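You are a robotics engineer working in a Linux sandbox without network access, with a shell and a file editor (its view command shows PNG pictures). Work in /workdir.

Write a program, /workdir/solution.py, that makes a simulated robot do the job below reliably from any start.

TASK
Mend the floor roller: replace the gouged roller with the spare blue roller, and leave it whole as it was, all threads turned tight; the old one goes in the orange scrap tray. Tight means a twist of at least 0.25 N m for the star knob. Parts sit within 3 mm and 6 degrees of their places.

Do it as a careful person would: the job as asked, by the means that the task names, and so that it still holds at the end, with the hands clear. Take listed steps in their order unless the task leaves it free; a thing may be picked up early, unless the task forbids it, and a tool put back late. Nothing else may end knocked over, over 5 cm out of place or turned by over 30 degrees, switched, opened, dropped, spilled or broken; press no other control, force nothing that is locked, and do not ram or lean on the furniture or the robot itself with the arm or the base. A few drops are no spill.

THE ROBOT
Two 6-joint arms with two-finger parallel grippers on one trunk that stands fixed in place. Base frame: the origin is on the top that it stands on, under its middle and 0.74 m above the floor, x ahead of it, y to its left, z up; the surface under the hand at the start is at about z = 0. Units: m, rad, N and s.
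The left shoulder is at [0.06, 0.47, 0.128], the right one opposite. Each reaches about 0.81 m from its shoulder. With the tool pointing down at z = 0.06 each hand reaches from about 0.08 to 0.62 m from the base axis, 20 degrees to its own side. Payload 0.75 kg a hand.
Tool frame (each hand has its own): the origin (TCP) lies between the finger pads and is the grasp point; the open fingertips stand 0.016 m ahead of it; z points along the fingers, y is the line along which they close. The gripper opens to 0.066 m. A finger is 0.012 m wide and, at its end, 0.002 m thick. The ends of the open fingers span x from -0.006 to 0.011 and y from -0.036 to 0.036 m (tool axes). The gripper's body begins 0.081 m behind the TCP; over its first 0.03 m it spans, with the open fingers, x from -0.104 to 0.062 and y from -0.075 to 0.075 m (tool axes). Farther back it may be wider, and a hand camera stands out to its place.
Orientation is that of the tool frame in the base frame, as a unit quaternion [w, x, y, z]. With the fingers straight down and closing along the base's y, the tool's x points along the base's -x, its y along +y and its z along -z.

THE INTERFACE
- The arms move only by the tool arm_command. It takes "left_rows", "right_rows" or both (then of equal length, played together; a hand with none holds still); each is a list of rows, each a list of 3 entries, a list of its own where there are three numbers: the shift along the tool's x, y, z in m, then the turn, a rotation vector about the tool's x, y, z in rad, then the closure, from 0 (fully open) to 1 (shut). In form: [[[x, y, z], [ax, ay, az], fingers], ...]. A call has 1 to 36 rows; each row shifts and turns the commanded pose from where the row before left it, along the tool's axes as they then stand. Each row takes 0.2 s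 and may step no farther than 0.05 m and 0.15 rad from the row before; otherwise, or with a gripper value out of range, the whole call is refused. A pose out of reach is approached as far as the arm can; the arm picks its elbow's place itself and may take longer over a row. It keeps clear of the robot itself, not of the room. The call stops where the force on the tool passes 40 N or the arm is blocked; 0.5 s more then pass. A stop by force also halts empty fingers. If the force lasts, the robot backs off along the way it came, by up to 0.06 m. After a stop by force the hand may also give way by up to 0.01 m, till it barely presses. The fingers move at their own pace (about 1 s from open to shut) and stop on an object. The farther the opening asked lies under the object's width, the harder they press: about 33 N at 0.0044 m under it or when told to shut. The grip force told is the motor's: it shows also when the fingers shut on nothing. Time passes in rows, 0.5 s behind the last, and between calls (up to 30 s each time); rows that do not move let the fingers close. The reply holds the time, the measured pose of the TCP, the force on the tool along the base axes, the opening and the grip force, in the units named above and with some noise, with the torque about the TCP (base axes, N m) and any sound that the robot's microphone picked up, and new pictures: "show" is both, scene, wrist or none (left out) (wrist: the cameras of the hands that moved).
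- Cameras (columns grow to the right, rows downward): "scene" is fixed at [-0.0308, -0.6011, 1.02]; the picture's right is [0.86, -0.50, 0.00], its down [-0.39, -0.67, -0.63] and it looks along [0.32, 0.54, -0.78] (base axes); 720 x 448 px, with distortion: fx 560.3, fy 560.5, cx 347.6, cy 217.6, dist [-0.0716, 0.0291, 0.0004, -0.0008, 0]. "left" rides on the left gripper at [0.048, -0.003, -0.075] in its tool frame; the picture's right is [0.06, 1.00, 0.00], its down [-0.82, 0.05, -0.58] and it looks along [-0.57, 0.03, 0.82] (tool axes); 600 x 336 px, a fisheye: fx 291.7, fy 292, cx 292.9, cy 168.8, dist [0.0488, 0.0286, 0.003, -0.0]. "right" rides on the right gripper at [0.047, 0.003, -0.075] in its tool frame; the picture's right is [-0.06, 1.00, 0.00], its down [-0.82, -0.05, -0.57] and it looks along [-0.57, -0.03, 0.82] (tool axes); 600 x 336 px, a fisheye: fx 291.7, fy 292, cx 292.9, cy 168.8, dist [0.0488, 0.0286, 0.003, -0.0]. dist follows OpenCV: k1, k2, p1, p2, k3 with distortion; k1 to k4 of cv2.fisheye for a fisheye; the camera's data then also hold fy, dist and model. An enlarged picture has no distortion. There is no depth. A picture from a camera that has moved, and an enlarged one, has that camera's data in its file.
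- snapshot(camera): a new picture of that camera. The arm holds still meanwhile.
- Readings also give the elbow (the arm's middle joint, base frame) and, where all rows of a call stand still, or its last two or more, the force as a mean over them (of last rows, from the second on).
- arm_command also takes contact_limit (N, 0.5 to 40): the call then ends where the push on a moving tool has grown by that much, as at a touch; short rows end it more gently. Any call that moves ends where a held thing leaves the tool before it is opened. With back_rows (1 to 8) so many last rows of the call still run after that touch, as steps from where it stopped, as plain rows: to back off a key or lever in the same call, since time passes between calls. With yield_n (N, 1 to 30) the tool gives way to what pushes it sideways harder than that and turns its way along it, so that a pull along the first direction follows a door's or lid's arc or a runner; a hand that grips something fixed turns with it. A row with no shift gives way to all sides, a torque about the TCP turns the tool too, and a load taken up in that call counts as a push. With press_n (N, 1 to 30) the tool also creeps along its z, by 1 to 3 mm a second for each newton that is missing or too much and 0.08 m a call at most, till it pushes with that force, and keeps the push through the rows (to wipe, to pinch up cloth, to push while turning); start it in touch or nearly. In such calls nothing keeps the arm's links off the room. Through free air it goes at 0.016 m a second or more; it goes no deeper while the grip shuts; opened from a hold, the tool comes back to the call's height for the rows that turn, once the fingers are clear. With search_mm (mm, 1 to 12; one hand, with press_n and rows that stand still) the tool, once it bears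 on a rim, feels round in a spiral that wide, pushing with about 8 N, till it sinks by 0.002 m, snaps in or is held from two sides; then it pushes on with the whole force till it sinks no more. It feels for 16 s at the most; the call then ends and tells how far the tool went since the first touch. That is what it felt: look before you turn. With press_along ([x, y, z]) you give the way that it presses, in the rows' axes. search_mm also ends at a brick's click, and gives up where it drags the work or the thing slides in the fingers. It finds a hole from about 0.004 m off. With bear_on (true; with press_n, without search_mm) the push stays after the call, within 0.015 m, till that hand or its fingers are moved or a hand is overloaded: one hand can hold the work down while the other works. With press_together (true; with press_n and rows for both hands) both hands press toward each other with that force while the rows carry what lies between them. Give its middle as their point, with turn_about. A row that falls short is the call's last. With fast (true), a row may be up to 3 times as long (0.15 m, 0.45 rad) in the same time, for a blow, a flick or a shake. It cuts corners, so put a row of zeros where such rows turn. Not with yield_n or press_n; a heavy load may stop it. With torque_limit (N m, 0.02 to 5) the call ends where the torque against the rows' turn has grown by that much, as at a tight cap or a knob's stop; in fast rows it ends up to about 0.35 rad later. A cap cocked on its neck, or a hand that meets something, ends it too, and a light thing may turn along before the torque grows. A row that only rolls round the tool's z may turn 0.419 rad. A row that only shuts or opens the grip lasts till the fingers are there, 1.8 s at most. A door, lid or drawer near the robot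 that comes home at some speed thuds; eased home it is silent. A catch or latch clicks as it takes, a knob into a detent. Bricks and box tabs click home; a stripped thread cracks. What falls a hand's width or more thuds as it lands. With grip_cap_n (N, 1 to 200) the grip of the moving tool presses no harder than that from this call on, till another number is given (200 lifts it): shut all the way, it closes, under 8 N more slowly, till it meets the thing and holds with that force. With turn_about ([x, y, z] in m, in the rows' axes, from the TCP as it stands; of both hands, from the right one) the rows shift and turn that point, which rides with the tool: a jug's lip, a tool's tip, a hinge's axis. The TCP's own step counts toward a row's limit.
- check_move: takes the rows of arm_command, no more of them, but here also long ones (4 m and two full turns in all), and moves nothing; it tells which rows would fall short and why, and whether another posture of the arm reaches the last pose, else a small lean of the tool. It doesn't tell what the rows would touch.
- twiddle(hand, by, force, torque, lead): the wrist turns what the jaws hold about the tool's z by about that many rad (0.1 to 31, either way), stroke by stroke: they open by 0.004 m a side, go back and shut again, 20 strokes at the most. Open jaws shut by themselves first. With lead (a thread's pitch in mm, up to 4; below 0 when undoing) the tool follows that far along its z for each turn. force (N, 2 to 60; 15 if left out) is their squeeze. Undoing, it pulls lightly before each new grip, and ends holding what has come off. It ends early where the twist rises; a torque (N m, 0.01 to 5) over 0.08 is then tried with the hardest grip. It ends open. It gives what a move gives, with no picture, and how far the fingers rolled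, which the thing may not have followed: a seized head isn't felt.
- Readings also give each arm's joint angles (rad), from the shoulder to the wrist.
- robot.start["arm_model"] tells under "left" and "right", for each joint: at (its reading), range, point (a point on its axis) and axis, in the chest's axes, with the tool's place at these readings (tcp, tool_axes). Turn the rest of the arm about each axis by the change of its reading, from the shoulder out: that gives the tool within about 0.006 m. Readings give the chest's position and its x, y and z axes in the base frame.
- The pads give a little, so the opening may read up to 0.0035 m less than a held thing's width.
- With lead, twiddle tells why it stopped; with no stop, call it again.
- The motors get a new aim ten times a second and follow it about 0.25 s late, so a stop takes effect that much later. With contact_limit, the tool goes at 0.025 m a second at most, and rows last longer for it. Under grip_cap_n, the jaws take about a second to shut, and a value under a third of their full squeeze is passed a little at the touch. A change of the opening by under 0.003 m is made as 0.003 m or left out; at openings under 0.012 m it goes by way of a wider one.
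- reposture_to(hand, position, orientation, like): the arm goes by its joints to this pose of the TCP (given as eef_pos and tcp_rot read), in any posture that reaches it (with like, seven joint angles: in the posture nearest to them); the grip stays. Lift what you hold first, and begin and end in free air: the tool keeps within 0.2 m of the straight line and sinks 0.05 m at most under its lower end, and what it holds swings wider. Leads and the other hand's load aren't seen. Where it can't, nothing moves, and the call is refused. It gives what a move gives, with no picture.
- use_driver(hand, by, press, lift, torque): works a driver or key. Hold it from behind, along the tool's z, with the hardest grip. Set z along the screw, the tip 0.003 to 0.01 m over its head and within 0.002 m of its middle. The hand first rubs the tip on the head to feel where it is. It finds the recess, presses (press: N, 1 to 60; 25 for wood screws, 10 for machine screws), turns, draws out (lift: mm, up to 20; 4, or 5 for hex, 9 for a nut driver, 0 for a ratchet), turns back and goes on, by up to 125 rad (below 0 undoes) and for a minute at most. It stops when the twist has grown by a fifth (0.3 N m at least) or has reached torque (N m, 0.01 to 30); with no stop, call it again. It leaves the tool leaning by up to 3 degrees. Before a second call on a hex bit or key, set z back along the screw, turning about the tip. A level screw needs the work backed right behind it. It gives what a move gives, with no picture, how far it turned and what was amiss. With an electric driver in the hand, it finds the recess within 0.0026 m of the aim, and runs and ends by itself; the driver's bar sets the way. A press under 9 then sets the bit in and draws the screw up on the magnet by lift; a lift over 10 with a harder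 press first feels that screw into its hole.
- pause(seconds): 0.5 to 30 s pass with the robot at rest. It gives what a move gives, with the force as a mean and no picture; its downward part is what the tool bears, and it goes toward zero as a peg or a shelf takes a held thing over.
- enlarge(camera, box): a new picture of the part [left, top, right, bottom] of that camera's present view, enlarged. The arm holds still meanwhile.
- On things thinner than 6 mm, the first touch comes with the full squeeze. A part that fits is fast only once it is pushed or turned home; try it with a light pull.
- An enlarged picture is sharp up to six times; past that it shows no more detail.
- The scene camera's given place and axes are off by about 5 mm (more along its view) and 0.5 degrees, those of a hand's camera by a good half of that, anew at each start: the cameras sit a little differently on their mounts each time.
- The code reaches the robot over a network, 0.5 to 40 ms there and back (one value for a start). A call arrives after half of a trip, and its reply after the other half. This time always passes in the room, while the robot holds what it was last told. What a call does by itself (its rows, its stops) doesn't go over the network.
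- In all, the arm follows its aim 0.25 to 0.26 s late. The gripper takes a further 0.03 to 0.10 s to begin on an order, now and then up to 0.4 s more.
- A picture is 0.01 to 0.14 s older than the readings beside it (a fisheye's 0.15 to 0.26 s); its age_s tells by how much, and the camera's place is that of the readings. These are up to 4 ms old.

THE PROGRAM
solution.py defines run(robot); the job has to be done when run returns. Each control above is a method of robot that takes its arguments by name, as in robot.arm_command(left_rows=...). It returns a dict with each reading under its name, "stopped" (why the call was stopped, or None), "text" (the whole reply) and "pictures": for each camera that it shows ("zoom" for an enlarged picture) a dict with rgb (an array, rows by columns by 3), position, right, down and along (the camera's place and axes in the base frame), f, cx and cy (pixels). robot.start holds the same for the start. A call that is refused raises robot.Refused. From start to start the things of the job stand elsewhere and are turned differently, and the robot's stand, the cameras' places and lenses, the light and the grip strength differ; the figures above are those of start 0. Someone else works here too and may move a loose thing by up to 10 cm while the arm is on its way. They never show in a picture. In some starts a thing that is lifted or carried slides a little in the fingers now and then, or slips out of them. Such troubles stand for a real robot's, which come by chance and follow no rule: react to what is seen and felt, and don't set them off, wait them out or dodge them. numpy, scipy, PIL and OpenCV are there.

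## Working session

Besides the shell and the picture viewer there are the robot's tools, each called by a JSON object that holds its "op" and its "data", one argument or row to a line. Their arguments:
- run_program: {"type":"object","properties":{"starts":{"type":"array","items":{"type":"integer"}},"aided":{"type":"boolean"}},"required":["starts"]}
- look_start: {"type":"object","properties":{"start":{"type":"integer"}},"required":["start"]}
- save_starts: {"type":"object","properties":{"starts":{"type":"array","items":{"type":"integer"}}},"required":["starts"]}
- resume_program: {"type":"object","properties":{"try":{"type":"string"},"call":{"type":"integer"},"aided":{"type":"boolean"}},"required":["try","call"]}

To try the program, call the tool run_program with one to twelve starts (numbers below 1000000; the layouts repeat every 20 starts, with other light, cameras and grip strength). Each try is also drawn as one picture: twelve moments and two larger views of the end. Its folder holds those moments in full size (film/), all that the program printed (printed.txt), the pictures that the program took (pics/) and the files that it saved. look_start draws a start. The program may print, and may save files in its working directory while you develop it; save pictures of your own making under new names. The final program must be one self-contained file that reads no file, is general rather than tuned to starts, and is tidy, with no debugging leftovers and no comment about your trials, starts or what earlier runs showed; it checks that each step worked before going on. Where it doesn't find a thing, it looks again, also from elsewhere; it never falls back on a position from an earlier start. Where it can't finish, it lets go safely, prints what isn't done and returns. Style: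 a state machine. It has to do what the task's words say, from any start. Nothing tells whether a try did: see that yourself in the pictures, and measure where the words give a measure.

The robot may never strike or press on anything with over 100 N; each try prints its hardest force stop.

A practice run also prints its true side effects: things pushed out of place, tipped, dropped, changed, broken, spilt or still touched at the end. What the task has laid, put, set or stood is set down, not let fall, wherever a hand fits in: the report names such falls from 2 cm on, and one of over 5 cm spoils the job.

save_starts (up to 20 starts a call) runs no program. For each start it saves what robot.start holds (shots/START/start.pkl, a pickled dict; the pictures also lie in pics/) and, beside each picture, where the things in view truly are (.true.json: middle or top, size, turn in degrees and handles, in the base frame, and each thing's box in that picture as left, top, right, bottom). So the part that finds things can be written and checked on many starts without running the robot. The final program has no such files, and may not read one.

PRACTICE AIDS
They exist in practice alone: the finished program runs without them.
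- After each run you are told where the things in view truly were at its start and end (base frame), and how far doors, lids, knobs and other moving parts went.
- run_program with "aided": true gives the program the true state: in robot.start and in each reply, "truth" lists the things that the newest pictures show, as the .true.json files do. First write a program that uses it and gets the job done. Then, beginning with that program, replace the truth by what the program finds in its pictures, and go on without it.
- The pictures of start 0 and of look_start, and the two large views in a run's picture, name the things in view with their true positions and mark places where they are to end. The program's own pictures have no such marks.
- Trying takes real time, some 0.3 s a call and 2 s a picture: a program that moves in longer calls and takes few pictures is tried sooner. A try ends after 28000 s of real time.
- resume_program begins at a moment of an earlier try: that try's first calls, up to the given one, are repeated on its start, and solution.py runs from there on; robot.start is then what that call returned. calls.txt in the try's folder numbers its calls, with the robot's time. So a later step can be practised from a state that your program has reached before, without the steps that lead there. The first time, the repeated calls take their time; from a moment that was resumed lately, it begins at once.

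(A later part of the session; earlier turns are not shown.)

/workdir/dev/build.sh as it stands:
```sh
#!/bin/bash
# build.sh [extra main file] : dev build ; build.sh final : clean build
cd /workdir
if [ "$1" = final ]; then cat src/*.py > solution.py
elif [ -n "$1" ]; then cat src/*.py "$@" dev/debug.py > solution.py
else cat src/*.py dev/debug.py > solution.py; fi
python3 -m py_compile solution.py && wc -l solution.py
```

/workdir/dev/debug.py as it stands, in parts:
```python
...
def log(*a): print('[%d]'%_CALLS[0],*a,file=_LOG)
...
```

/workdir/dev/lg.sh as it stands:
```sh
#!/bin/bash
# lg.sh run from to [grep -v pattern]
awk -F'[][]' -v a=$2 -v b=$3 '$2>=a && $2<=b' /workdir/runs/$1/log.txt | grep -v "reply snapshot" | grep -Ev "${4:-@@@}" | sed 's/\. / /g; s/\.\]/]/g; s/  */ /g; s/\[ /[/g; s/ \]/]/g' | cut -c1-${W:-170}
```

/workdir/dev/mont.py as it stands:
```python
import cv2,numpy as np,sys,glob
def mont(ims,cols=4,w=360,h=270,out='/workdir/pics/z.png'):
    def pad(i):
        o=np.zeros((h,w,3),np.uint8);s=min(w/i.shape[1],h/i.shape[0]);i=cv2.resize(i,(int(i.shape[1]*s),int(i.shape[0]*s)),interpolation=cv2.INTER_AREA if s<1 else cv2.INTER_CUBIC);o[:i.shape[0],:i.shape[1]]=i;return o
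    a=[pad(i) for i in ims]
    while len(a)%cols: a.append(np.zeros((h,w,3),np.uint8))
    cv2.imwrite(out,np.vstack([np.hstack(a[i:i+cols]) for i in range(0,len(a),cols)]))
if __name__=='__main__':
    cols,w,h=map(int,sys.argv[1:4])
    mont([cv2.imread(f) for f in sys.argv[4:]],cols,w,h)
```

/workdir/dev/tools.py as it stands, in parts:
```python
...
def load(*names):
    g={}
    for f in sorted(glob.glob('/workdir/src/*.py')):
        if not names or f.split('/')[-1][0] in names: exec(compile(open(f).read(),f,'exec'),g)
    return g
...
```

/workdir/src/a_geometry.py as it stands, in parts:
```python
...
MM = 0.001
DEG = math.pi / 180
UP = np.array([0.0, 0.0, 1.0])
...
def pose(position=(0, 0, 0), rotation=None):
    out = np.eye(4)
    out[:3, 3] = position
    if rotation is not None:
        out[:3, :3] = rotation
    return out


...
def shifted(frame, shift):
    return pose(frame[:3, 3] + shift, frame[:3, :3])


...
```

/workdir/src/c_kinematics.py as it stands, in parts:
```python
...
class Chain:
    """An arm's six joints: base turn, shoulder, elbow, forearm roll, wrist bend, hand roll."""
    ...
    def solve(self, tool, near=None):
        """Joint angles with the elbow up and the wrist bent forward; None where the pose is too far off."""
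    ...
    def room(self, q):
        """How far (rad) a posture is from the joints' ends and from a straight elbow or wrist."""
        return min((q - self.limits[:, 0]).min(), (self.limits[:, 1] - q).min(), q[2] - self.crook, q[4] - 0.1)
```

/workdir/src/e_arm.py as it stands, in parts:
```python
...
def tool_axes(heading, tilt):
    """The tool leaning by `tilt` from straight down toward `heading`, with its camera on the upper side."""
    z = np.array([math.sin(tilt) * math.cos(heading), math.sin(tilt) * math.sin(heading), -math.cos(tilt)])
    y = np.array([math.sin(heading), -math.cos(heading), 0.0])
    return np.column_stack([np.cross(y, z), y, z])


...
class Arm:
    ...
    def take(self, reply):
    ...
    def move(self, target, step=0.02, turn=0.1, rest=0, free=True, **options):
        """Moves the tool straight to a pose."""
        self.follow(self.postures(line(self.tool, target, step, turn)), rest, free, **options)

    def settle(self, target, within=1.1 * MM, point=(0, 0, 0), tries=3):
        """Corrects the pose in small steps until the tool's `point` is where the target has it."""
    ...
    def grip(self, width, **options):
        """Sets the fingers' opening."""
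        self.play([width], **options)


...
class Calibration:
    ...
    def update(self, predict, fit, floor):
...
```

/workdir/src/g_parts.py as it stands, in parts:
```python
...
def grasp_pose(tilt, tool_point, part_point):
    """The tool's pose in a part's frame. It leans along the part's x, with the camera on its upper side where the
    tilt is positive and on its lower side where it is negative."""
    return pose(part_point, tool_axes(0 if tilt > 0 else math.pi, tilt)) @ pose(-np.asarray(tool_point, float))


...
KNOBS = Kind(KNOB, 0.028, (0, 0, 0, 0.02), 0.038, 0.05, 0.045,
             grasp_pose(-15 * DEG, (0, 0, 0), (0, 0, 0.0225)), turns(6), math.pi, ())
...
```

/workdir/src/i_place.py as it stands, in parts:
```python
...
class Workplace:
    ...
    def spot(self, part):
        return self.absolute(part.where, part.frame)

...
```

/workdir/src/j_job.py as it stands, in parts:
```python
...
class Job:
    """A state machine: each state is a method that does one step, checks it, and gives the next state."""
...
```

```bash
cd /workdir && W=200 dev/lg.sh 013_start41 20 50; W=200 dev/lg.sh 013_start48 270 310
```

```text
[20] fit 4 fingers score 0.92 n 176 moved [-4.1 -1.3 5.2] [0.4 -0 0.2]
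[21] travel l 3 t 43 [205 116 339] miss [0.7 -0.4 -1.1] [0.1 -0.2 0.2] lead [-2 -1 -17 2 -0 -5] F [-2 6 -4] Mz 0.18 w 66.0 g 0
[22] fit 5 jig score 0.80 n 789 moved [-10.9 -5.2 -3.5] [-1.3 1.5 1.1]
[22] jig [0.2499 0.1005 -0.0004 0.0152] tray [0.2417 -0.1617] spare [0.285 -0.01] err [array([0.4, 0.3, -0.4, -1.3, 0.4, -1.5]), array([0.4, 0.4, 0.1, -1.9, -0.3, -1])]
[22] == plan star knob -> table left t 43 cpu 4
[22] take [0 0 0.219] -60 put [0.25 0.245 0] -60 left
[22] == find star knob -> table left t 43 cpu 4
[23] travel l 20 t 50 [252 100 282] miss [1.6 -0.9 -3.9] [0.8 0.1 -0.1] lead [-1 -27 1 2 -6 5] F [6 -12 6] Mz 0.01 w 50.2 g 0
[24] fit 6 jig score 0.62 n 902 moved [-1.4 3.4 -0.8] [0.5 0.3 0.1]
[25] fit 7 KNOB score 0.68 n 218 moved [-0.2 0.1 0.2] [-0.3 -0.1 0.1]
[25] seated star knob [-0 0.3 219.2] tilt [0.2 0.2] yaw -60
[25] == grasp star knob -> table left t 50 cpu 5
[26] grasp l 3 t 51 [249 99 248] miss [-1.4 -0.8 -1.1] [0.3 -0 -0.2] lead [1 -24 -0 3 -6 1] F [6 -11 5] Mz 0.02 w 50.2 g 0
[27] grasp l 1 t 52 [250 99 250] miss [0.4 -0.6 0.4] [-0 0 0.1] lead [-3 -25 -11 2 -6 -0] F [-1 0 -5] Mz 0.02 w 50.2 g 0
[28] grasp l 3 t 53 [250 100 241] miss [-0 0.2 -0.9] [0.2 -0 0.1] lead [-4 -25 -0 4 -5 -5] F [4 -12 5] Mz -0.01 w 50.2 g 0
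[29] grasp l 1 t 54 [250 100 240] lead [-1 -24 -3 1 -3 -2] F [4 -8 0] Mz -0.03 w 38.3 g 34
[29] == unscrew star knob -> table left t 54 cpu 5
[30] unscrew l 5 t 56 [250 99 240] miss [-0.3 -0.5 -7.8] [0.2 0.7 0.5] lead [6 -12 -28 -14 13 -6] F [-2 10 -10] Mz -0.13 w 38.3 g 33
[31] go_back l 11 t 59 [251 101 241] miss [1 1.2 -1.1] [-0.2 -0.3 0.2] lead [-1 0 -24 5 11 -0] F [-5 8 -7] Mz 0.04 w 50.5 g 0
[32] unscrew l 9 t 62 [250 99 241] miss [-0.4 -1 -7.4] [0.5 0.5 0.4] lead [3 -15 -23 -9 8 -6] F [-4 11 -12] Mz -0.13 w 38.3 g 33
[33] go_back l 11 t 64 [251 100 241] miss [1.3 0.9 -1.3] [-0.1 -0.3 0.4] lead [-1 -1 -23 5 11 -4] F [-6 8 -6] Mz 0.08 w 50.5 g 0
[34] unscrew l 9 t 67 [249 99 241] miss [-0.5 -0.6 -7.2] [0.4 0.7 0.3] lead [6 -13 -24 -14 8 -2] F [-4 12 -12] Mz -0.12 w 38.3 g 33
[35] go_back l 11 t 70 [251 101 242] miss [1.1 1.2 -0.3] [0 -0.1 0.4] lead [-1 -2 -17 5 4 -5] F [-6 8 -6] Mz 0.05 w 50.2 g 0
[36] unscrew l 9 t 73 [249 99 242] miss [-0.6 -0.5 -6.7] [0.3 0.7 -0.1] lead [6 -11 -25 -14 10 3] F [-4 11 -9] Mz -0.1 w 38.3 g 33
[37] go_back l 11 t 76 [251 100 243] miss [1.2 0.8 0] [0.1 -0.6 0.3] lead [-5 -2 -16 12 6 -8] F [-6 9 -6] Mz 0.1 w 50.5 g 0
[38] unscrew l 9 t 79 [250 99 243] miss [0.2 -0.2 -6.5] [0.3 0.5 0.7] lead [6 -13 -23 -10 7 -10] F [-4 10 -8] Mz -0.09 w 38.3 g 33
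[39] go_back l 11 t 82 [251 101 243] miss [0.9 1 -0.7] [-0 -0.2 0.5] lead [-2 -1 -20 5 7 -7] F [-6 8 -6] Mz 0.08 w 50.5 g 0
[40] unscrew l 9 t 85 [249 99 243] miss [-0.5 -0.7 -6.8] [0.4 0.7 0.4] lead [5 -14 -22 -13 6 -5] F [-3 12 -10] Mz -0.11 w 38.3 g 33
[41] go_back l 11 t 88 [251 101 243] miss [1.3 1.3 -1.2] [0 -0.6 0.3] lead [-3 0 -23 11 11 -4] F [-7 8 -7] Mz 0.09 w 50.2 g 0
[42] unscrew l 9 t 90 [249 99 243] miss [-1 -0.3 -7.6] [0.6 0.7 0.1] lead [4 -13 -26 -12 7 -0] F [-4 11 -10] Mz -0.13 w 38.3 g 32
[43] go_back l 11 t 93 [251 100 243] miss [1.1 0.6 -1] [-0.2 -0.3 0.4] lead [-2 -1 -21 5 11 -5] F [-5 8 -5] Mz 0.08 w 50.5 g 0
[44] unscrew l 9 t 96 [250 100 243] miss [0.1 0.2 -7.2] [0.3 0.5 0.2] lead [6 -10 -30 -10 13 -2] F [-3 10 -10] Mz -0.16 w 38.3 g 33
[45] go_back l 11 t 99 [251 100 244] miss [1 0.7 -0.7] [0.2 -0.4 0.7] lead [-5 -3 -16 12 5 -14] F [-6 9 -6] Mz 0.07 w 50.5 g 0
[46] unscrew l 9 t 102 [250 99 244] miss [0 -0.2 -6.9] [0.4 0.5 0.6] lead [6 -13 -24 -10 7 -8] F [-3 11 -10] Mz -0.16 w 38.3 g 33
[47] go_back l 11 t 105 [251 101 244] miss [1.4 1.2 -1.2] [0.2 -0.4 0.5] lead [-3 -3 -19 10 6 -10] F [-6 10 -6] Mz 0.06 w 50.5 g 0
[48] unscrew l 9 t 108 [250 99 244] miss [-0.2 -0.1 -7.1] [0.3 0.7 0] lead [7 -10 -28 -14 11 2] F [-4 12 -9] Mz -0.13 w 38.3 g 33
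[49] go_back l 11 t 111 [251 101 244] miss [1.1 1.5 -1.3] [0.2 -0.4 0.3] lead [-3 -2 -20 9 6 -6] F [-6 8 -6] Mz 0.09 w 50.5 g 0
[50] unscrew l 9 t 113 [249 100 245] miss [-0.7 -0 -7.2] [0.4 0.4 0.1] lead [4 -10 -29 -9 11 -2] F [-4 12 -9] Mz -0.11 w 38.3 g 33
[270] fit 51 jig score 0.59 n 805 moved [-0.2 -0.8 0.3] [-0.2 -0 0.1]
[270] hold [-0.6 0 -0.2] [0.1 1 -0.2]
[270] == thread_on star knob -> axle left t 539 cpu 24
[271] thread_on l 1 t 540 [157 -1 257] miss [-0.1 -0.1 -0.4] [0.2 -0.1 -0.5] held [-0.1 -0 233.6] lead [-5 -29 -3 4 -5 -1] F [2 -16 6] Mz 0.0 w 38.4 g 30
[271] == start_thread star knob -> axle left t 540 cpu 24
[272] start_thread l 4 t 542 [158 -1 251] miss [0.6 0.4 3.6] [-0.5 -0 0.3] held [0.6 0.2 227.3] lead [-3 -22 -2 3 -4 -7] F [3 -13 8] Mz -0.05 w 38.4 g 30
[273] start_thread l 8 t 544 [158 -1 251] miss [1.6 0 3.8] [-0.5 0.1 1] held [1.6 -0.1 227.5] lead [-1 3 -13 1 4 -18] F [-3 12 -1] Mz 0.11 w 38.4 g 30
[274] go_back l 7 t 546 [157 -0 250] miss [0.5 0.7 -0.1] [-0.2 0 -0.2] lead [2 -23 -12 -1 3 4] F [4 -13 4] Mz -0.02 w 50.3 g 0
[275] fit 52 KNOB score 0.70 n 251 moved [-0.1 0.5 -0.1] [-0.1 0.1 0.9]
[275] seated star knob [0.5 0.1 226.6] tilt [0.1 -0.1] yaw -89
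[275] == screw star knob -> axle left t 546 cpu 24
[276] screw l 5 t 549 [159 0 250] miss [1.8 1.1 2.5] [-0.3 -0.2 1.2] lead [-2 8 -24 6 10 -19] F [-3 12 0] Mz 0.12 w 38.4 g 30
[277] go_back l 11 t 552 [156 -1 248] miss [-0.7 0 -1.7] [-0.1 0.3 -0.3] lead [1 1 -25 -6 10 1] F [-1 13 -6] Mz -0.07 w 50.5 g 0
[278] screw l 9 t 554 [158 -1 248] miss [1.4 0.1 0.9] [-0.2 0.1 0.9] lead [-2 2 -20 3 8 -16] F [-3 10 0] Mz 0.12 w 38.4 g 29
[279] go_back l 11 t 557 [157 -1 247] miss [-0.2 0.2 -1.7] [0.1 0.4 -0.4] lead [3 -1 -22 -7 6 6] F [-1 12 -5] Mz -0.1 w 50.3 g 0
[280] screw l 9 t 560 [158 -1 248] miss [0.9 -0.1 1.3] [-0.2 -0.2 0.6] lead [-5 1 -16 7 5 -13] F [-4 11 -1] Mz 0.12 w 38.2 g 30
[281] go_back l 11 t 563 [157 -1 247] miss [-0.3 -0.2 -1.5] [0 0.2 -0] lead [0 -3 -20 -2 5 -3] F [-1 12 -6] Mz -0.08 w 50.2 g 0
[282] fit 53 KNOB score 0.77 n 249 moved [-0.1 0.1 -0.4] [0 0 3.1]
[282] seated star knob [0.1 0.1 224.9] tilt [-0 -0] yaw -86
[283] screw l 9 t 566 [158 -1 248] miss [1.1 0.2 1.7] [-0.2 0 0.6] lead [-2 2 -17 3 5 -12] F [-5 10 1] Mz 0.16 w 38.2 g 30
[284] go_back l 11 t 569 [157 -1 246] miss [-0.4 -0.2 -1.9] [0 0.4 -0.2] lead [2 -3 -21 -7 6 1] F [-1 12 -6] Mz -0.05 w 50.3 g 0
[285] screw l 9 t 572 [158 -1 246] miss [1.4 0.1 0.7] [-0.2 -0 1.1] lead [-3 2 -21 5 9 -19] F [-4 11 0] Mz 0.13 w 38.2 g 30
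[286] go_back l 11 t 574 [156 -1 246] miss [-0.5 -0.3 -1.6] [-0 0.1 -0.2] lead [-0 -2 -22 -2 8 -0] F [-2 12 -6] Mz -0.11 w 50.2 g 0
[287] screw l 9 t 577 [158 -1 246] miss [1.2 -0.3 1] [-0.2 -0 0.5] lead [-3 -1 -14 4 4 -10] F [-3 12 0] Mz 0.11 w 38.2 g 30
[288] go_back l 11 t 580 [157 -1 246] miss [0.1 -0.1 -1.1] [-0.2 0.2 -0.3] lead [2 1 -24 -4 10 2] F [-1 12 -5] Mz -0.13 w 50.2 g 0
[289] fit 54 KNOB score 0.74 n 248 moved [0 0.1 0] [-0.1 -0.1 4.9]
[289] seated star knob [0.1 -0 223.7] tilt [0.1 0.1] yaw -84
[290] screw l 9 t 583 [158 -0 246] miss [1.1 0.8 1.5] [-0.4 0 1.3] lead [-2 10 -31 3 16 -21] F [-4 11 0] Mz 0.12 w 38.4 g 30
[291] go_back l 11 t 586 [157 -1 245] miss [-0.1 -0 -1.6] [-0.1 0.2 -0.2] lead [2 -1 -24 -3 9 -0] F [-1 12 -6] Mz -0.06 w 50.5 g 0
[292] screw l 9 t 589 [158 -1 246] miss [0.6 0.2 1.4] [-0.3 -0.1 0.5] lead [-4 3 -20 5 8 -11] F [-4 10 0] Mz 0.15 w 38.2 g 30
[293] go_back l 11 t 592 [157 -1 244] miss [-0.3 -0.3 -2.1] [0 0.6 -0.2] lead [3 -3 -20 -10 6 2] F [-1 12 -6] Mz -0.06 w 50.3 g 0
[294] screw l 9 t 594 [158 -0 245] miss [1.4 0.6 1] [-0.4 0.2 1.1] lead [-0 7 -28 0 13 -17] F [-4 11 0] Mz 0.12 w 38.2 g 30
[295] go_back l 11 t 598 [157 -1 244] miss [0.4 0.3 -1.8] [0.1 0.2 0.1] lead [2 -2 -21 -2 5 -4] F [-1 12 -5] Mz -0.1 w 50.3 g 0
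[296] fit 55 KNOB score 0.72 n 237 moved [0.1 0.2 -0.2] [0.1 -0.2 7.2]
[296] seated star knob [0.2 -0.1 222.3] tilt [-0.1 0.2] yaw -82
[297] screw l 9 t 601 [158 -1 244] miss [0.9 -0.3 0.9] [-0.3 0.1 0.5] lead [-2 1 -18 1 7 -10] F [-4 12 0] Mz 0.13 w 38.2 g 30
[298] go_back l 11 t 604 [157 -1 244] miss [-0.3 -0.2 -1.1] [0.2 0.5 -0.4] lead [3 -5 -14 -9 -1 6] F [-1 12 -6] Mz -0.07 w 50.3 g 0
[299] screw l 9 t 606 [158 -1 245] miss [1.1 0.2 1.9] [-0.3 0.2 1] lead [-1 3 -19 0 7 -18] F [-4 12 1] Mz 0.17 w 38.4 g 30
[300] go_back l 11 t 609 [156 -2 243] miss [-0.8 -0.6 -1.7] [0.1 0.4 -0.3] lead [2 -5 -17 -7 3 3] F [-1 12 -6] Mz -0.09 w 50.5 g 0
[301] screw l 9 t 612 [158 -1 244] miss [1.4 0.3 1.4] [-0.3 0 1] lead [-1 5 -24 3 11 -18] F [-4 11 -0] Mz 0.14 w 38.4 g 30
[302] go_back l 11 t 615 [158 -1 241] miss [0.6 0.4 -2.8] [0.3 0.3 -0.1] lead [3 -3 -23 -4 5 1] F [-1 13 -5] Mz -0.06 w 50.3 g 0
[303] fit 56 KNOB score 0.68 n 239 moved [0.3 0.5 -0.2] [0.3 -0.5 9.1]
[303] seated star knob [0.5 -0.3 220.8] tilt [-0.4 0.5] yaw -80
[304] screw l 1 t 617 [157 -1 242] lead [3 -5 -18 -3 3 2] F [-0 7 0] Mz -0.02 w 38.2 g 30
[305] screw l 20 t 621 [158 -1 242] miss [0.9 -0.5 0.5] [-0.3 0.2 0.5] lead [-2 0 -19 -0 9 -9] F [-4 12 -1] Mz 0.16 w 38.2 g 29
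[306] go_back l 11 t 624 [156 -1 242] miss [-1.2 -0.5 -1.3] [-0.1 0.5 -0.4] lead [1 -1 -21 -8 8 2] F [-1 12 -7] Mz -0.09 w 50.2 g 0
[307] screw l 1 t 626 [157 -1 242] lead [2 -3 -18 -5 4 -3] F [-0 8 -0] Mz -0.03 w 38.2 g 30
[308] screw l 20 t 630 [159 -1 243] miss [1.6 -0.1 1.4] [-0.1 0.1 1] lead [-1 -1 -14 1 3 -18] F [-4 13 -0] Mz 0.1 w 38.2 g 30
[309] go_back l 11 t 633 [157 -1 241] miss [-0.4 -0.4 -2.5] [0.1 0.6 -0.2] lead [4 -4 -19 -11 5 3] F [-1 12 -6] Mz -0.04 w 50.3 g 0
[310] screw l 1 t 635 [157 -2 241] lead [3 -7 -14 -5 2 -1] F [-0 13 0] Mz -0.1 w 38.2 g 30
```

```bash
cd /workdir && cat dev/tools.py | head -40; grep -i -E "crack|click|thud|heard|sound" runs/014_start41/log.txt runs/013_start4*/log.txt | cut -c1-260 | head; ls runs/014_start41 | head -30; ls shots
```

```text
import sys,pickle,glob,json,time
sys.path.insert(0,'/workdir/dev')
from mont import mont
def load(*names):
    g={}
    for f in sorted(glob.glob('/workdir/src/*.py')):
        if not names or f.split('/')[-1][0] in names: exec(compile(open(f).read(),f,'exec'),g)
    return g
def pic(path):
    import cv2
    d=json.load(open(path[:-4]+'.json'));d['rgb']=cv2.imread(path)[:,:,::-1];return d
runs/013_start44/log.txt:[220]    reply arm_command 433.7 stopped in row 9 (left hand): the held thing left the tool; the commanded pose is now the measured one ['heard: thud', 'stopped in row 9 (left hand): the held thing left the tool; the commanded pose is 
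calls.txt
film
film.png
fit047.jpg
fit048.jpg
fit049.jpg
fit050.jpg
fit051.jpg
fit052.jpg
fit053.jpg
fit054.jpg
fit055.jpg
log.txt
pics
printed.txt
s240_screw.pkl
solution.py
0
1
10
11
12
13
14
15
16
17
18
19
2
3
4
5
6
7
8
9
```

```bash
cd /workdir && cat > /tmp/a.py <<'E'
import sys,pickle;sys.path.insert(0,'dev')
from tools import *
G=load();globals().update(G)
s=pickle.load(open('shots/0/start.pkl','rb'))
c=Chain(s,'left');print(c.limits,c.upper,c.fore,c.hand,c.crook)
for xy in [(.3,.05),(.25,.1),(.3,.1),(.2,0),(.3,0),(.25,.05),(.15,0),(.2,.1),(.25,0)]:
    out=[]
    for z in (.2415,.2865):
      for t in (0,-5,-10,-15):
        h=math.atan2(xy[1]-.47,xy[0]-.06)
        T=pose((*xy,z),tool_axes(h+math.pi,t*DEG))
        q=c.solve(T);out.append('%.2f'%c.room(q))
    print(xy,out)
E
python3 /tmp/a.py
```

```text
[[-3.05433  3.05433]
 [-1.81514  1.22173]
 [ 0.03491  3.10669]
 [-3.05433  3.05433]
 [-1.8326   2.19911]
 [-3.05433  3.05433]] 0.3059108039935824 0.2999757823558429 0.19971126658253402 0.19599962768973656
(0.3, 0.05) ['0.37', '0.52', '0.65', '0.79', '0.11', '0.31', '0.47', '0.62']
(0.25, 0.1) ['0.53', '0.64', '0.75', '0.87', '0.36', '0.48', '0.59', '0.71']
(0.3, 0.1) ['0.48', '0.60', '0.72', '0.84', '0.31', '0.44', '0.56', '0.69']Traceback (most recent call last):
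  File "/tmp/a.py", line 12, in <module>
    q=c.solve(T);out.append('%.2f'%c.room(q))
                                   ~~~~~~^^^
  File "/workdir/src/c_kinematics.py", line 69, in room
    return min((q - self.limits[:, 0]).min(), (self.limits[:, 1] - q).min(), q[2] - self.crook, q[4] - 0.1)
                ~~^~~~~~~~~~~~~~~~~~~
TypeError: unsupported operand type(s) for -: 'NoneType' and 'float'
```

```bash
cd /workdir && ls runs/013_start41/*.pkl | head -5; cat > dev/x6.py <<'E'
def _grasp(job):
    site,arm,part=job.site,job.arm,job.part;robot=job.robot
    KNOBS.grasp=grasp_pose(-0.01*DEG,(0,0,0),(0,0,0.0225))
    tool=site.spot(part)@KNOBS.grasp
    arm.move(shifted(tool,UP*0.03),0.012);arm.settle(shifted(tool,UP*0.03))
    arm.move(shifted(tool,UP*0.008),0.012);arm.settle(shifted(tool,UP*0.008),1*MM)
    arm.move(tool,0.004,free=False);arm.grip(0.0)
    q0=arm.q[5];tot=[0]
    def truth():
        r=robot.snapshot(camera='scene')
        return [(t['name'],t['centre'],t.get('yaw')) for t in r.get('truth',[]) if 'knob' in t['name']]
    def step(a,tag):
        arm.take(robot.arm_command(left_rows=[[[0,0,0],[0,0,a*DEG],1]]));tot[0]+=a
        t6=-arm.moment@arm.read[:3,2]
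        log('X',tag,'cmd',tot[0],'q6 %.1f'%(-(arm.q[5]-q0)/DEG),'tau %.2f'%t6,'F',arm.force,'w',arm.opening);return t6
    log('X',truth())
    for k in range(16):
        if abs(step(1,'A'))>0.6: break
    log('X',truth())
    while tot[0]>-50: step(-2 if tot[0]>-24 else -5,'B')
    log('X',truth())
    while tot[0]<70:
        t=step(2.5 if tot[0]>-20 else 6,'C')
        if abs(t)>0.8: break
    log('X',truth())
    arm.take(robot.arm_command(left_rows=[[[0,0,0],[0,0,-2*DEG],1],[[0,0,0],[0,0,0],0.25]]))
    for kw in (dict(by=-2.0,force=30,lead=-1.25),dict(by=4.0,force=30,lead=1.25,torque=0.35)):
        r=robot.twiddle(hand='left',**kw);log('X twiddle',kw,r['text'][:100],r['stopped'],truth())
Job.grasp=_grasp
E
echo "_RESUME='$(base64 -w0 runs/013_start41/s025_grasp.pkl)'" > /tmp/extra.py; dev/build.sh /tmp/extra.py dev/x6.py
```

```text
runs/013_start41/s022_find.pkl
runs/013_start41/s022_plan.pkl
runs/013_start41/s025_grasp.pkl
runs/013_start41/s069_bring.pkl
runs/013_start41/s076_find.pkl
1892 solution.py
```

{"op": "resume_program", "data": {
  "try": "013_start41",
  "call": 25,
  "aided": true
}}

```text
start 41: the program ran to its end; ended at 157 s after 82 calls; force stops 0; side effects: none; picture: runs/015_start41/film.png
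truly, at the start (base frame, m): blue roller middle [0.25, 0.1, 0.049], turned -90.0 degrees; nylon spacer middle [0.25, 0.1, 0.082], turned -90.0 degrees; spare blue roller middle [0.285, -0.016, 0.029], turned -58.0 degrees; nylon spacer middle [0.25, 0.1, 0.148], turned -90.0 degrees; blue roller middle [0.25, 0.1, 0.181], turned -90.0 degrees; side plate bar middle [0.271, 0.1, 0.215], turned -90.0 degrees; star knob middle [0.25, 0.1, 0.233], turned -90.0 degrees; gouged roller middle [0.25, 0.1, 0.115], turned -90.0 degrees; scrap top [0.241, -0.163, 0.004], turned -126.0 degrees; roller leaflet middle [0.482, 0.433, 0.133], turned -90.0 degrees; hand roller frame middle [0.4, 0.1, 0.121], turned -90.0 degrees; orange scrap tray middle [0.241, -0.163, 0.015], turned -126.0 degrees
truly, at the end (base frame, m): blue roller middle [0.25, 0.1, 0.049], turned -90.0 degrees; nylon spacer middle [0.25, 0.1, 0.082], turned -90.0 degrees; spare blue roller middle [0.285, -0.016, 0.029], turned -58.0 degrees; nylon spacer middle [0.25, 0.1, 0.148], turned -90.0 degrees; blue roller middle [0.25, 0.1, 0.181], turned -90.0 degrees; side plate bar middle [0.271, 0.1, 0.215], turned -90.0 degrees; star knob middle [0.25, 0.1, 0.233], turned -117.0 degrees; gouged roller middle [0.25, 0.1, 0.115], turned -90.0 degrees; scrap top [0.241, -0.163, 0.004], turned -126.0 degrees; hand roller frame middle [0.4, 0.1, 0.121], turned -90.0 degrees; orange scrap tray middle [0.241, -0.163, 0.015], turned -126.0 degrees; roller leaflet middle [0.482, 0.433, 0.133], turned -90.0 degrees
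real 247 s, calls 107
```

```bash
cd /workdir && grep -E "\] X|twiddle" runs/015_start41/log.txt | cut -c1-420 | sed 's/  */ /g'
```

```text
[32] X [('star knob', [0.25, 0.1, 0.233], -90.0)]
[33] X A cmd 1 q6 0.2 tau 0.10 F [-0.1 0.2 -1. ] w 0.0383
[34] X A cmd 2 q6 1.2 tau 0.14 F [ 0.1 0.6 -0.7] w 0.0383
[35] X A cmd 3 q6 2.0 tau 0.13 F [ 0.5 -0.3 -0.2] w 0.0383
[36] X A cmd 4 q6 3.2 tau 0.14 F [ 0. 0.1 -0.3] w 0.0383
[37] X A cmd 5 q6 4.1 tau 0.16 F [ 0. 0.8 -0.8] w 0.0383
[38] X A cmd 6 q6 5.1 tau 0.14 F [-0.3 0.4 -0.4] w 0.0383
[39] X A cmd 7 q6 5.9 tau 0.21 F [-0.2 0.4 -0.7] w 0.0383
[40] X A cmd 8 q6 6.7 tau 0.17 F [-1.9 2. -4. ] w 0.0383
[41] X A cmd 9 q6 7.8 tau 0.20 F [-1.3 0. -0.9] w 0.0383
[42] X A cmd 10 q6 8.7 tau 0.22 F [ 2.7 -4.6 0. ] w 0.0383
[43] X A cmd 11 q6 9.7 tau 0.26 F [ 5.7 -10.8 2.4] w 0.0383
[44] X A cmd 12 q6 10.5 tau 0.24 F [ 2.2 -4.9 -0.2] w 0.0383
[45] X A cmd 13 q6 11.3 tau 0.24 F [ 2.7 -4.5 0.5] w 0.0383
[46] X A cmd 14 q6 12.2 tau 0.29 F [ 1. -3.3 -0.8] w 0.0383
[47] X A cmd 15 q6 13.1 tau 0.31 F [ 2.4 -6.1 0.1] w 0.0383
[48] X A cmd 16 q6 13.9 tau 0.32 F [ 0.8 -1.6 0.4] w 0.0383
[49] X [('star knob', [0.25, 0.101, 0.233], -104.0)]
[50] X B cmd 14 q6 14.1 tau 0.09 F [-4. 4.7 -3.3] w 0.0383
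[51] X B cmd 12 q6 13.7 tau -0.20 F [-0.9 4.8 -3.5] w 0.0383
[52] X B cmd 10 q6 12.0 tau -0.28 F [-1.4 2.7 -2.3] w 0.0383
[53] X B cmd 8 q6 9.6 tau -0.19 F [-1.5 2.6 -1.8] w 0.0383
[54] X B cmd 6 q6 7.6 tau -0.20 F [-0.2 2.4 -3.2] w 0.0383
[55] X B cmd 4 q6 5.2 tau -0.18 F [ 1.5 -0.6 0.3] w 0.0383
[56] X B cmd 2 q6 3.3 tau -0.16 F [ 1.6 -1.8 -0.1] w 0.0383
[57] X B cmd 0 q6 1.1 tau -0.10 F [ 2.4 -2.7 -0.2] w 0.0383
[58] X B cmd -2 q6 -1.1 tau -0.14 F [ 1.6 -2.4 0.9] w 0.0383
[59] X B cmd -4 q6 -3.2 tau -0.07 F [-1.3 3.1 -2.8] w 0.0383
[60] X B cmd -6 q6 -5.2 tau -0.09 F [-1.5 3.2 -3.1] w 0.0383
[61] X B cmd -8 q6 -7.2 tau -0.11 F [-2. 2.8 -1.5] w 0.0383
[62] X B cmd -10 q6 -9.2 tau -0.07 F [-1.5 4.8 -2. ] w 0.0383
[63] X B cmd -12 q6 -11.3 tau -0.05 F [-1.5 3.1 -2. ] w 0.0383
[64] X B cmd -14 q6 -13.4 tau -0.06 F [-0.7 3.5 -3.4] w 0.0383
[65] X B cmd -16 q6 -15.3 tau -0.04 F [ 1.3 -2.1 -0.6] w 0.0383
[66] X B cmd -18 q6 -17.2 tau -0.09 F [ 1.9 -1.6 -0.1] w 0.0383
[67] X B cmd -20 q6 -19.4 tau -0.06 F [-2.4 3. -3.2] w 0.0383
[68] X B cmd -22 q6 -21.1 tau -0.02 F [ 0.5 -1.1 0.6] w 0.0383
[69] X B cmd -24 q6 -23.3 tau -0.06 F [ 1.2 -2.8 -0.7] w 0.0383
[70] X B cmd -29 q6 -28.2 tau -0.03 F [ 2.5 -4.4 0.3] w 0.0383
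[71] X B cmd -34 q6 -33.0 tau -0.04 F [-0.4 1.5 -1.6] w 0.0383
[72] X B cmd -39 q6 -38.5 tau -0.05 F [-1.4 1.4 -3.4] w 0.0383
[73] X B cmd -44 q6 -43.1 tau -0.05 F [-1. 2. -2.] w 0.0383
[74] X B cmd -49 q6 -48.1 tau -0.11 F [ 2.1 -3.3 0.5] w 0.0383
[75] X B cmd -54 q6 -53.3 tau -0.04 F [ 2.4 -3.1 -0.4] w 0.0383
[76] X [('star knob', [0.25, 0.101, 0.233], -37.0)]
[77] X C cmd -48 q6 -48.6 tau 0.05 F [ 4.5 -7.2 1.6] w 0.0383
[78] X C cmd -42 q6 -42.7 tau 0.03 F [ 0.5 -1.5 -0.5] w 0.0383
[79] X C cmd -36 q6 -36.5 tau 0.08 F [ 4.1 -7.9 2.4] w 0.0383
[80] X C cmd -30 q6 -30.4 tau 0.11 F [ 1. -2.7 0.2] w 0.0383
[81] X C cmd -24 q6 -24.3 tau 0.07 F [ 2.4 -3.1 0.3] w 0.0383
[82] X C cmd -18 q6 -18.3 tau 0.05 F [ 0.4 -1.5 0.3] w 0.0383
[83] X C cmd -15.5 q6 -16.0 tau 0.07 F [-1.4 4.4 -4.5] w 0.0383
[84] X C cmd -13.0 q6 -13.4 tau 0.03 F [ 2.4 -3.9 0.2] w 0.0383
[85] X C cmd -10.5 q6 -10.7 tau 0.08 F [ 3.8 -8.3 3.3] w 0.0383
[86] X C cmd -8.0 q6 -8.6 tau 0.11 F [ 1.2 -3. 0.2] w 0.0383
[87] X C cmd -5.5 q6 -6.2 tau 0.10 F [ 5.4 -12.2 5.4] w 0.0383
[88] X C cmd -3.0 q6 -3.9 tau 0.14 F [ 1. -2.6 -0.4] w 0.0383
[89] X C cmd -0.5 q6 -1.7 tau 0.16 F [ 0.2 1.8 -2.3] w 0.0383
[90] X C cmd 2.0 q6 0.5 tau 0.19 F [ 2.3 -5.3 0.5] w 0.0383
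[91] X C cmd 4.5 q6 2.8 tau 0.23 F [ 1.2 -4.4 -0.3] w 0.0383
[92] X C cmd 7.0 q6 5.0 tau 0.30 F [ 3.5 -6.8 1.2] w 0.0383
[93] X C cmd 9.5 q6 7.2 tau 0.40 F [ 4.5 -9.7 5.4] w 0.0383
[94] X C cmd 12.0 q6 9.4 tau 0.45 F [ 0.7 -0.1 1.1] w 0.0383
[95] X C cmd 14.5 q6 11.2 tau 0.48 F [-0.6 -2.4 0.8] w 0.0383
[96] X C cmd 17.0 q6 13.2 tau 0.57 F [-0.4 -0.3 0.6] w 0.0383
[97] X C cmd 19.5 q6 15.4 tau 0.65 F [ 0.5 -0.9 -1.1] w 0.0383
[98] X C cmd 22.0 q6 17.5 tau 0.71 F [-0.8 -1.7 -0.4] w 0.0383
[99] X C cmd 24.5 q6 19.9 tau 0.76 F [-1.6 -0.9 -0.7] w 0.0383
[100] X C cmd 27.0 q6 22.0 tau 0.76 F [ 0.1 -1. 0.3] w 0.0383
[101] X C cmd 29.5 q6 24.6 tau 0.86 F [-0.3 -4.3 -0.4] w 0.0383
[102] X [('star knob', [0.25, 0.102, 0.233], -112.0)]
[104] reply twiddle 123.5 None ['fingers rolled: -2.007', 'strokes: 3']
[105] X twiddle {'by': -2.0, 'force': 30, 'lead': -1.25} t: 123.5
[106] reply twiddle 156.5 the force on the tool changed by as much as was asked; the commanded pose is now the measured one ['stopped: the force on the tool changed by as much as was asked; the commanded pose is now the measured one', 'fingers rolled: 1.815', 'strokes: 2']
[107] X twiddle {'by': 4.0, 'force': 30, 'lead': 1.25, 'torque': 0.35} t: 156.5
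```

```bash
cd /workdir && cat > dev/x6.py <<'E'
def _grasp(job):
    site,arm,part=job.site,job.arm,job.part;robot=job.robot
    KNOBS.grasp=grasp_pose(-0.01*DEG,(0,0,0),(0,0,0.0225))
    tool=site.spot(part)@KNOBS.grasp
    arm.move(shifted(tool,UP*0.03),0.012);arm.settle(shifted(tool,UP*0.03))
    arm.move(shifted(tool,UP*0.008),0.012);arm.settle(shifted(tool,UP*0.008),1*MM)
    arm.move(tool,0.004,free=False);arm.grip(0.0)
    q0=arm.q[5];tot=[0]
    def truth():
        r=robot.snapshot(camera='scene')
        return [(t['name'],t['centre'],t.get('yaw')) for t in r.get('truth',[]) if 'knob' in t['name']]
    def rep(tag):
        t6=-arm.moment@arm.read[:3,2]
        log('X',tag,'t',arm.reply['t'],'cmd',tot[0],'q6 %.1f'%(-(arm.q[5]-q0)/DEG),'tau %.2f'%t6,'Fz',arm.force[2],'z %.1f'%(arm.read[2,3]*1e3),'w',arm.opening);return t6
    def step(a,tag,n=1,dz=0):
        arm.take(robot.arm_command(left_rows=[[[0,0,dz/n],[0,0,a*DEG/n],1]]*n));tot[0]+=a
        return rep(tag)
    def wait(*ts):
        for s in ts: arm.take(robot.pause(seconds=s));rep(' wait')
    log('X',truth())
    for k in range(3):
        step(8,'A',2);wait(.5,1,3)
    log('X',truth())
    for k in range(6): step(1,'B')
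    log('X',truth())
    step(0,'pull',2,-0.008)
    for k in range(10): step(1.5,'C')
    log('X',truth())
    step(0,'push',3,0.016)
    for k in range(6): step(1.5,'D')
    log('X',truth())
    step(0,'level',2,-0.008)
    for k in range(6): step(8,'E',2)
    log('X',truth());wait(1,3,5);log('X',truth())
    for k in range(14): step(-8,'F',2)
    log('X',truth())
Job.grasp=_grasp
E
dev/build.sh /tmp/extra.py dev/x6.py
```

```text
1900 solution.py
```

{"op": "resume_program", "data": {
  "try": "013_start41",
  "call": 25,
  "aided": true
}}

```text
start 41: the program ran to its end; ended at 125 s after 75 calls; force stops 1, the hardest at 45 N; side effects: jr knob is still touched; picture: runs/016_start41/film.png
truly, at the start (base frame, m): blue roller middle [0.25, 0.1, 0.049], turned -90.0 degrees; nylon spacer middle [0.25, 0.1, 0.082], turned -90.0 degrees; spare blue roller middle [0.285, -0.016, 0.029], turned -58.0 degrees; nylon spacer middle [0.25, 0.1, 0.148], turned -90.0 degrees; blue roller middle [0.25, 0.1, 0.181], turned -90.0 degrees; side plate bar middle [0.271, 0.1, 0.215], turned -90.0 degrees; star knob middle [0.25, 0.1, 0.233], turned -90.0 degrees; gouged roller middle [0.25, 0.1, 0.115], turned -90.0 degrees; scrap top [0.241, -0.163, 0.004], turned -126.0 degrees; roller leaflet middle [0.482, 0.433, 0.133], turned -90.0 degrees; hand roller frame middle [0.4, 0.1, 0.121], turned -90.0 degrees; orange scrap tray middle [0.241, -0.163, 0.015], turned -126.0 degrees
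truly, at the end (base frame, m): blue roller middle [0.25, 0.099, 0.05], turned -90.0 degrees; spare blue roller middle [0.285, -0.016, 0.029], turned -58.0 degrees; nylon spacer middle [0.251, 0.098, 0.149], turned -90.0 degrees; blue roller middle [0.251, 0.097, 0.182], turned -90.0 degrees; side plate bar middle [0.272, 0.097, 0.216], turned -90.0 degrees; star knob middle [0.251, 0.096, 0.234], turned -134.0 degrees; gouged roller middle [0.25, 0.098, 0.116], turned -90.0 degrees; scrap top [0.241, -0.163, 0.004], turned -126.0 degrees; hand roller frame middle [0.4, 0.099, 0.121], turned -90.0 degrees; orange scrap tray middle [0.241, -0.163, 0.015], turned -126.0 degrees; roller leaflet middle [0.482, 0.433, 0.133], turned -90.0 degrees
real 258 s, calls 100
```

```bash
cd /workdir && grep -E "\] X|heard" runs/016_start41/log.txt | cut -c1-220 | sed 's/  */ /g'
```

```text
[33] X [('star knob', [0.25, 0.1, 0.233], -90.0)]
[34] X A t 57.2 cmd 8 q6 6.3 tau 0.19 Fz -0.2 z 240.8 w 0.0383
[35] X wait t 58.2 cmd 8 q6 6.5 tau 0.15 Fz 0.9 z 240.8 w 0.0383
[36] X wait t 59.7 cmd 8 q6 6.8 tau 0.13 Fz -0.1 z 240.8 w 0.0383
[37] X wait t 63.2 cmd 8 q6 7.0 tau 0.08 Fz -0.3 z 240.8 w 0.0383
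[38] X A t 64.1 cmd 16 q6 13.9 tau 0.33 Fz 0.0 z 240.9 w 0.0383
[39] X wait t 65.1 cmd 16 q6 14.3 tau 0.30 Fz -0.4 z 240.9 w 0.0383
[40] X wait t 66.6 cmd 16 q6 14.6 tau 0.22 Fz -0.4 z 240.9 w 0.0383
[41] X wait t 70.1 cmd 16 q6 15.0 tau 0.16 Fz -0.2 z 240.9 w 0.0383
[42] X A t 71.0 cmd 24 q6 20.3 tau 0.49 Fz 1.8 z 240.9 w 0.0383
[43] X wait t 72.0 cmd 24 q6 20.7 tau 0.44 Fz 0.5 z 240.9 w 0.0383
[44] X wait t 73.5 cmd 24 q6 21.2 tau 0.40 Fz 0.0 z 240.9 w 0.0383
[45] X wait t 77.0 cmd 24 q6 22.0 tau 0.27 Fz 0.0 z 240.9 w 0.0383
[46] X [('star knob', [0.25, 0.101, 0.233], -112.0)]
[47] X B t 77.7 cmd 25 q6 22.1 tau 0.39 Fz 4.2 z 240.8 w 0.0383
[48] X B t 78.4 cmd 26 q6 22.4 tau 0.52 Fz 3.2 z 240.8 w 0.0383
[49] X B t 79.1 cmd 27 q6 23.1 tau 0.53 Fz 3.5 z 240.8 w 0.0383
[50] X B t 79.8 cmd 28 q6 24.2 tau 0.60 Fz 0.2 z 240.9 w 0.0383
[51] X B t 80.6 cmd 29 q6 24.8 tau 0.58 Fz 0.1 z 240.9 w 0.0383
[52] X B t 81.3 cmd 30 q6 25.6 tau 0.58 Fz 3.8 z 240.9 w 0.0383
[53] X [('star knob', [0.25, 0.101, 0.233], -115.0)]
[54] X pull t 82.2 cmd 30 q6 26.5 tau 0.55 Fz -25.5 z 241.1 w 0.0383
[55] X C t 82.9 cmd 31.5 q6 27.3 tau 0.61 Fz -23.8 z 241.2 w 0.0383
[56] X C t 83.6 cmd 33.0 q6 28.5 tau 0.66 Fz -19.0 z 241.2 w 0.0383
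[57] X C t 84.3 cmd 34.5 q6 30.0 tau 0.67 Fz -19.6 z 241.2 w 0.0383
[58] X C t 85.0 cmd 36.0 q6 31.1 tau 0.75 Fz -20.7 z 241.3 w 0.0383
[59] X C t 85.8 cmd 37.5 q6 32.6 tau 0.74 Fz -21.7 z 241.3 w 0.0383
[60] X C t 86.5 cmd 39.0 q6 33.9 tau 0.82 Fz -20.0 z 241.3 w 0.0383
[61] X C t 87.2 cmd 40.5 q6 35.1 tau 0.83 Fz -21.0 z 241.4 w 0.0383
[62] X C t 87.9 cmd 42.0 q6 36.5 tau 0.80 Fz -21.3 z 241.4 w 0.0383
[63] X C t 88.6 cmd 43.5 q6 38.0 tau 0.89 Fz -21.5 z 241.5 w 0.0383
[64] X C t 89.3 cmd 45.0 q6 39.2 tau 0.91 Fz -20.5 z 241.4 w 0.0383
[65] X [('star knob', [0.25, 0.103, 0.234], -125.0)]
[66] X push t 90.4 cmd 45.0 q6 40.7 tau 0.72 Fz 9.8 z 240.9 w 0.0383
[67] X D t 91.2 cmd 46.5 q6 41.0 tau 0.89 Fz 10.3 z 240.9 w 0.0383
[68] X D t 91.9 cmd 48.0 q6 41.7 tau 0.98 Fz 6.9 z 240.9 w 0.0383
[69] X D t 92.6 cmd 49.5 q6 43.1 tau 1.05 Fz 6.2 z 240.9 w 0.0383
[70] X D t 93.3 cmd 51.0 q6 44.3 tau 1.08 Fz 6.6 z 240.9 w 0.0383
[71] X D t 94.0 cmd 52.5 q6 45.6 tau 1.10 Fz 6.2 z 240.9 w 0.0383
[72] X D t 94.7 cmd 54.0 q6 47.1 tau 1.13 Fz 6.0 z 240.9 w 0.0383
[73] X [('star knob', [0.25, 0.102, 0.233], -131.0)]
[74] X level t 95.6 cmd 54.0 q6 48.4 tau 0.89 Fz -7.9 z 241.4 w 0.0383
[75] X E t 96.6 cmd 62.0 q6 57.5 tau 0.73 Fz 0.1 z 241.4 w 0.0383
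[76] X E t 97.5 cmd 70.0 q6 64.0 tau 0.93 Fz 0.8 z 241.4 w 0.0383
[77] X E t 98.4 cmd 78.0 q6 71.0 tau 1.05 Fz -0.1 z 241.5 w 0.0386
[78] X E t 99.3 cmd 86.0 q6 80.4 tau 0.86 Fz -0.6 z 241.5 w 0.0383
[79] X E t 100.2 cmd 94.0 q6 89.1 tau 0.78 Fz 0.0 z 241.7 w 0.0373
[80] X E t 101.1 cmd 102.0 q6 97.7 tau 0.63 Fz -0.5 z 241.8 w 0.0356
[81] X [('star knob', [0.249, 0.103, 0.233], -134.0)]
[82] X wait t 102.6 cmd 102.0 q6 98.0 tau 0.64 Fz -1.2 z 241.8 w 0.0356
[83] X wait t 106.1 cmd 102.0 q6 98.6 tau 0.50 Fz -0.1 z 241.8 w 0.0356
[84] X wait t 111.6 cmd 102.0 q6 99.0 tau 0.40 Fz 0.3 z 241.9 w 0.0356
[85] X [('star knob', [0.249, 0.103, 0.233], -136.0)]
[86] X F t 112.6 cmd 94.0 q6 97.8 tau -0.66 Fz -3.6 z 242.1 w 0.0356
[87] X F t 113.5 cmd 86.0 q6 88.3 tau -0.35 Fz -0.1 z 242.4 w 0.0337
[88] X F t 114.4 cmd 78.0 q6 79.7 tau -0.25 Fz -0.6 z 242.5 w 0.031
[89] X F t 115.3 cmd 70.0 q6 72.1 tau -0.38 Fz 0.6 z 242.4 w 0.0284
[90] X F t 116.2 cmd 62.0 q6 64.4 tau -0.34 Fz 3.7 z 242.5 w 0.0251
[91] X F t 117.1 cmd 54.0 q6 56.1 tau -0.38 Fz 2.6 z 242.4 w 0.0211
[92] X F t 118.0 cmd 46.0 q6 48.2 tau -0.30 Fz 5.0 z 243.0 w 0.0168
[93] X F t 119.0 cmd 38.0 q6 40.0 tau -0.30 Fz 1.4 z 243.3 w 0.0116
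[94] X F t 120.2 cmd 30.0 q6 31.4 tau -0.05 Fz 7.5 z 245.5 w 0.0
[95] X F t 121.1 cmd 22.0 q6 24.3 tau -0.08 Fz 6.2 z 245.3 w 0.0
[96] X F t 122.0 cmd 14.0 q6 16.4 tau -0.07 Fz 2.6 z 245.5 w 0.0
[97] X F t 123.0 cmd 6.0 q6 8.6 tau -0.20 Fz 8.2 z 245.4 w 0.0
[98] X F t 123.9 cmd -2.0 q6 0.6 tau -0.16 Fz 6.2 z 245.8 w 0.0
[99] X F t 124.8 cmd -10.0 q6 -7.3 tau -0.10 Fz 3.9 z 245.9 w 0.0
[100] X [('star knob', [0.251, 0.096, 0.234], -134.0)]
```

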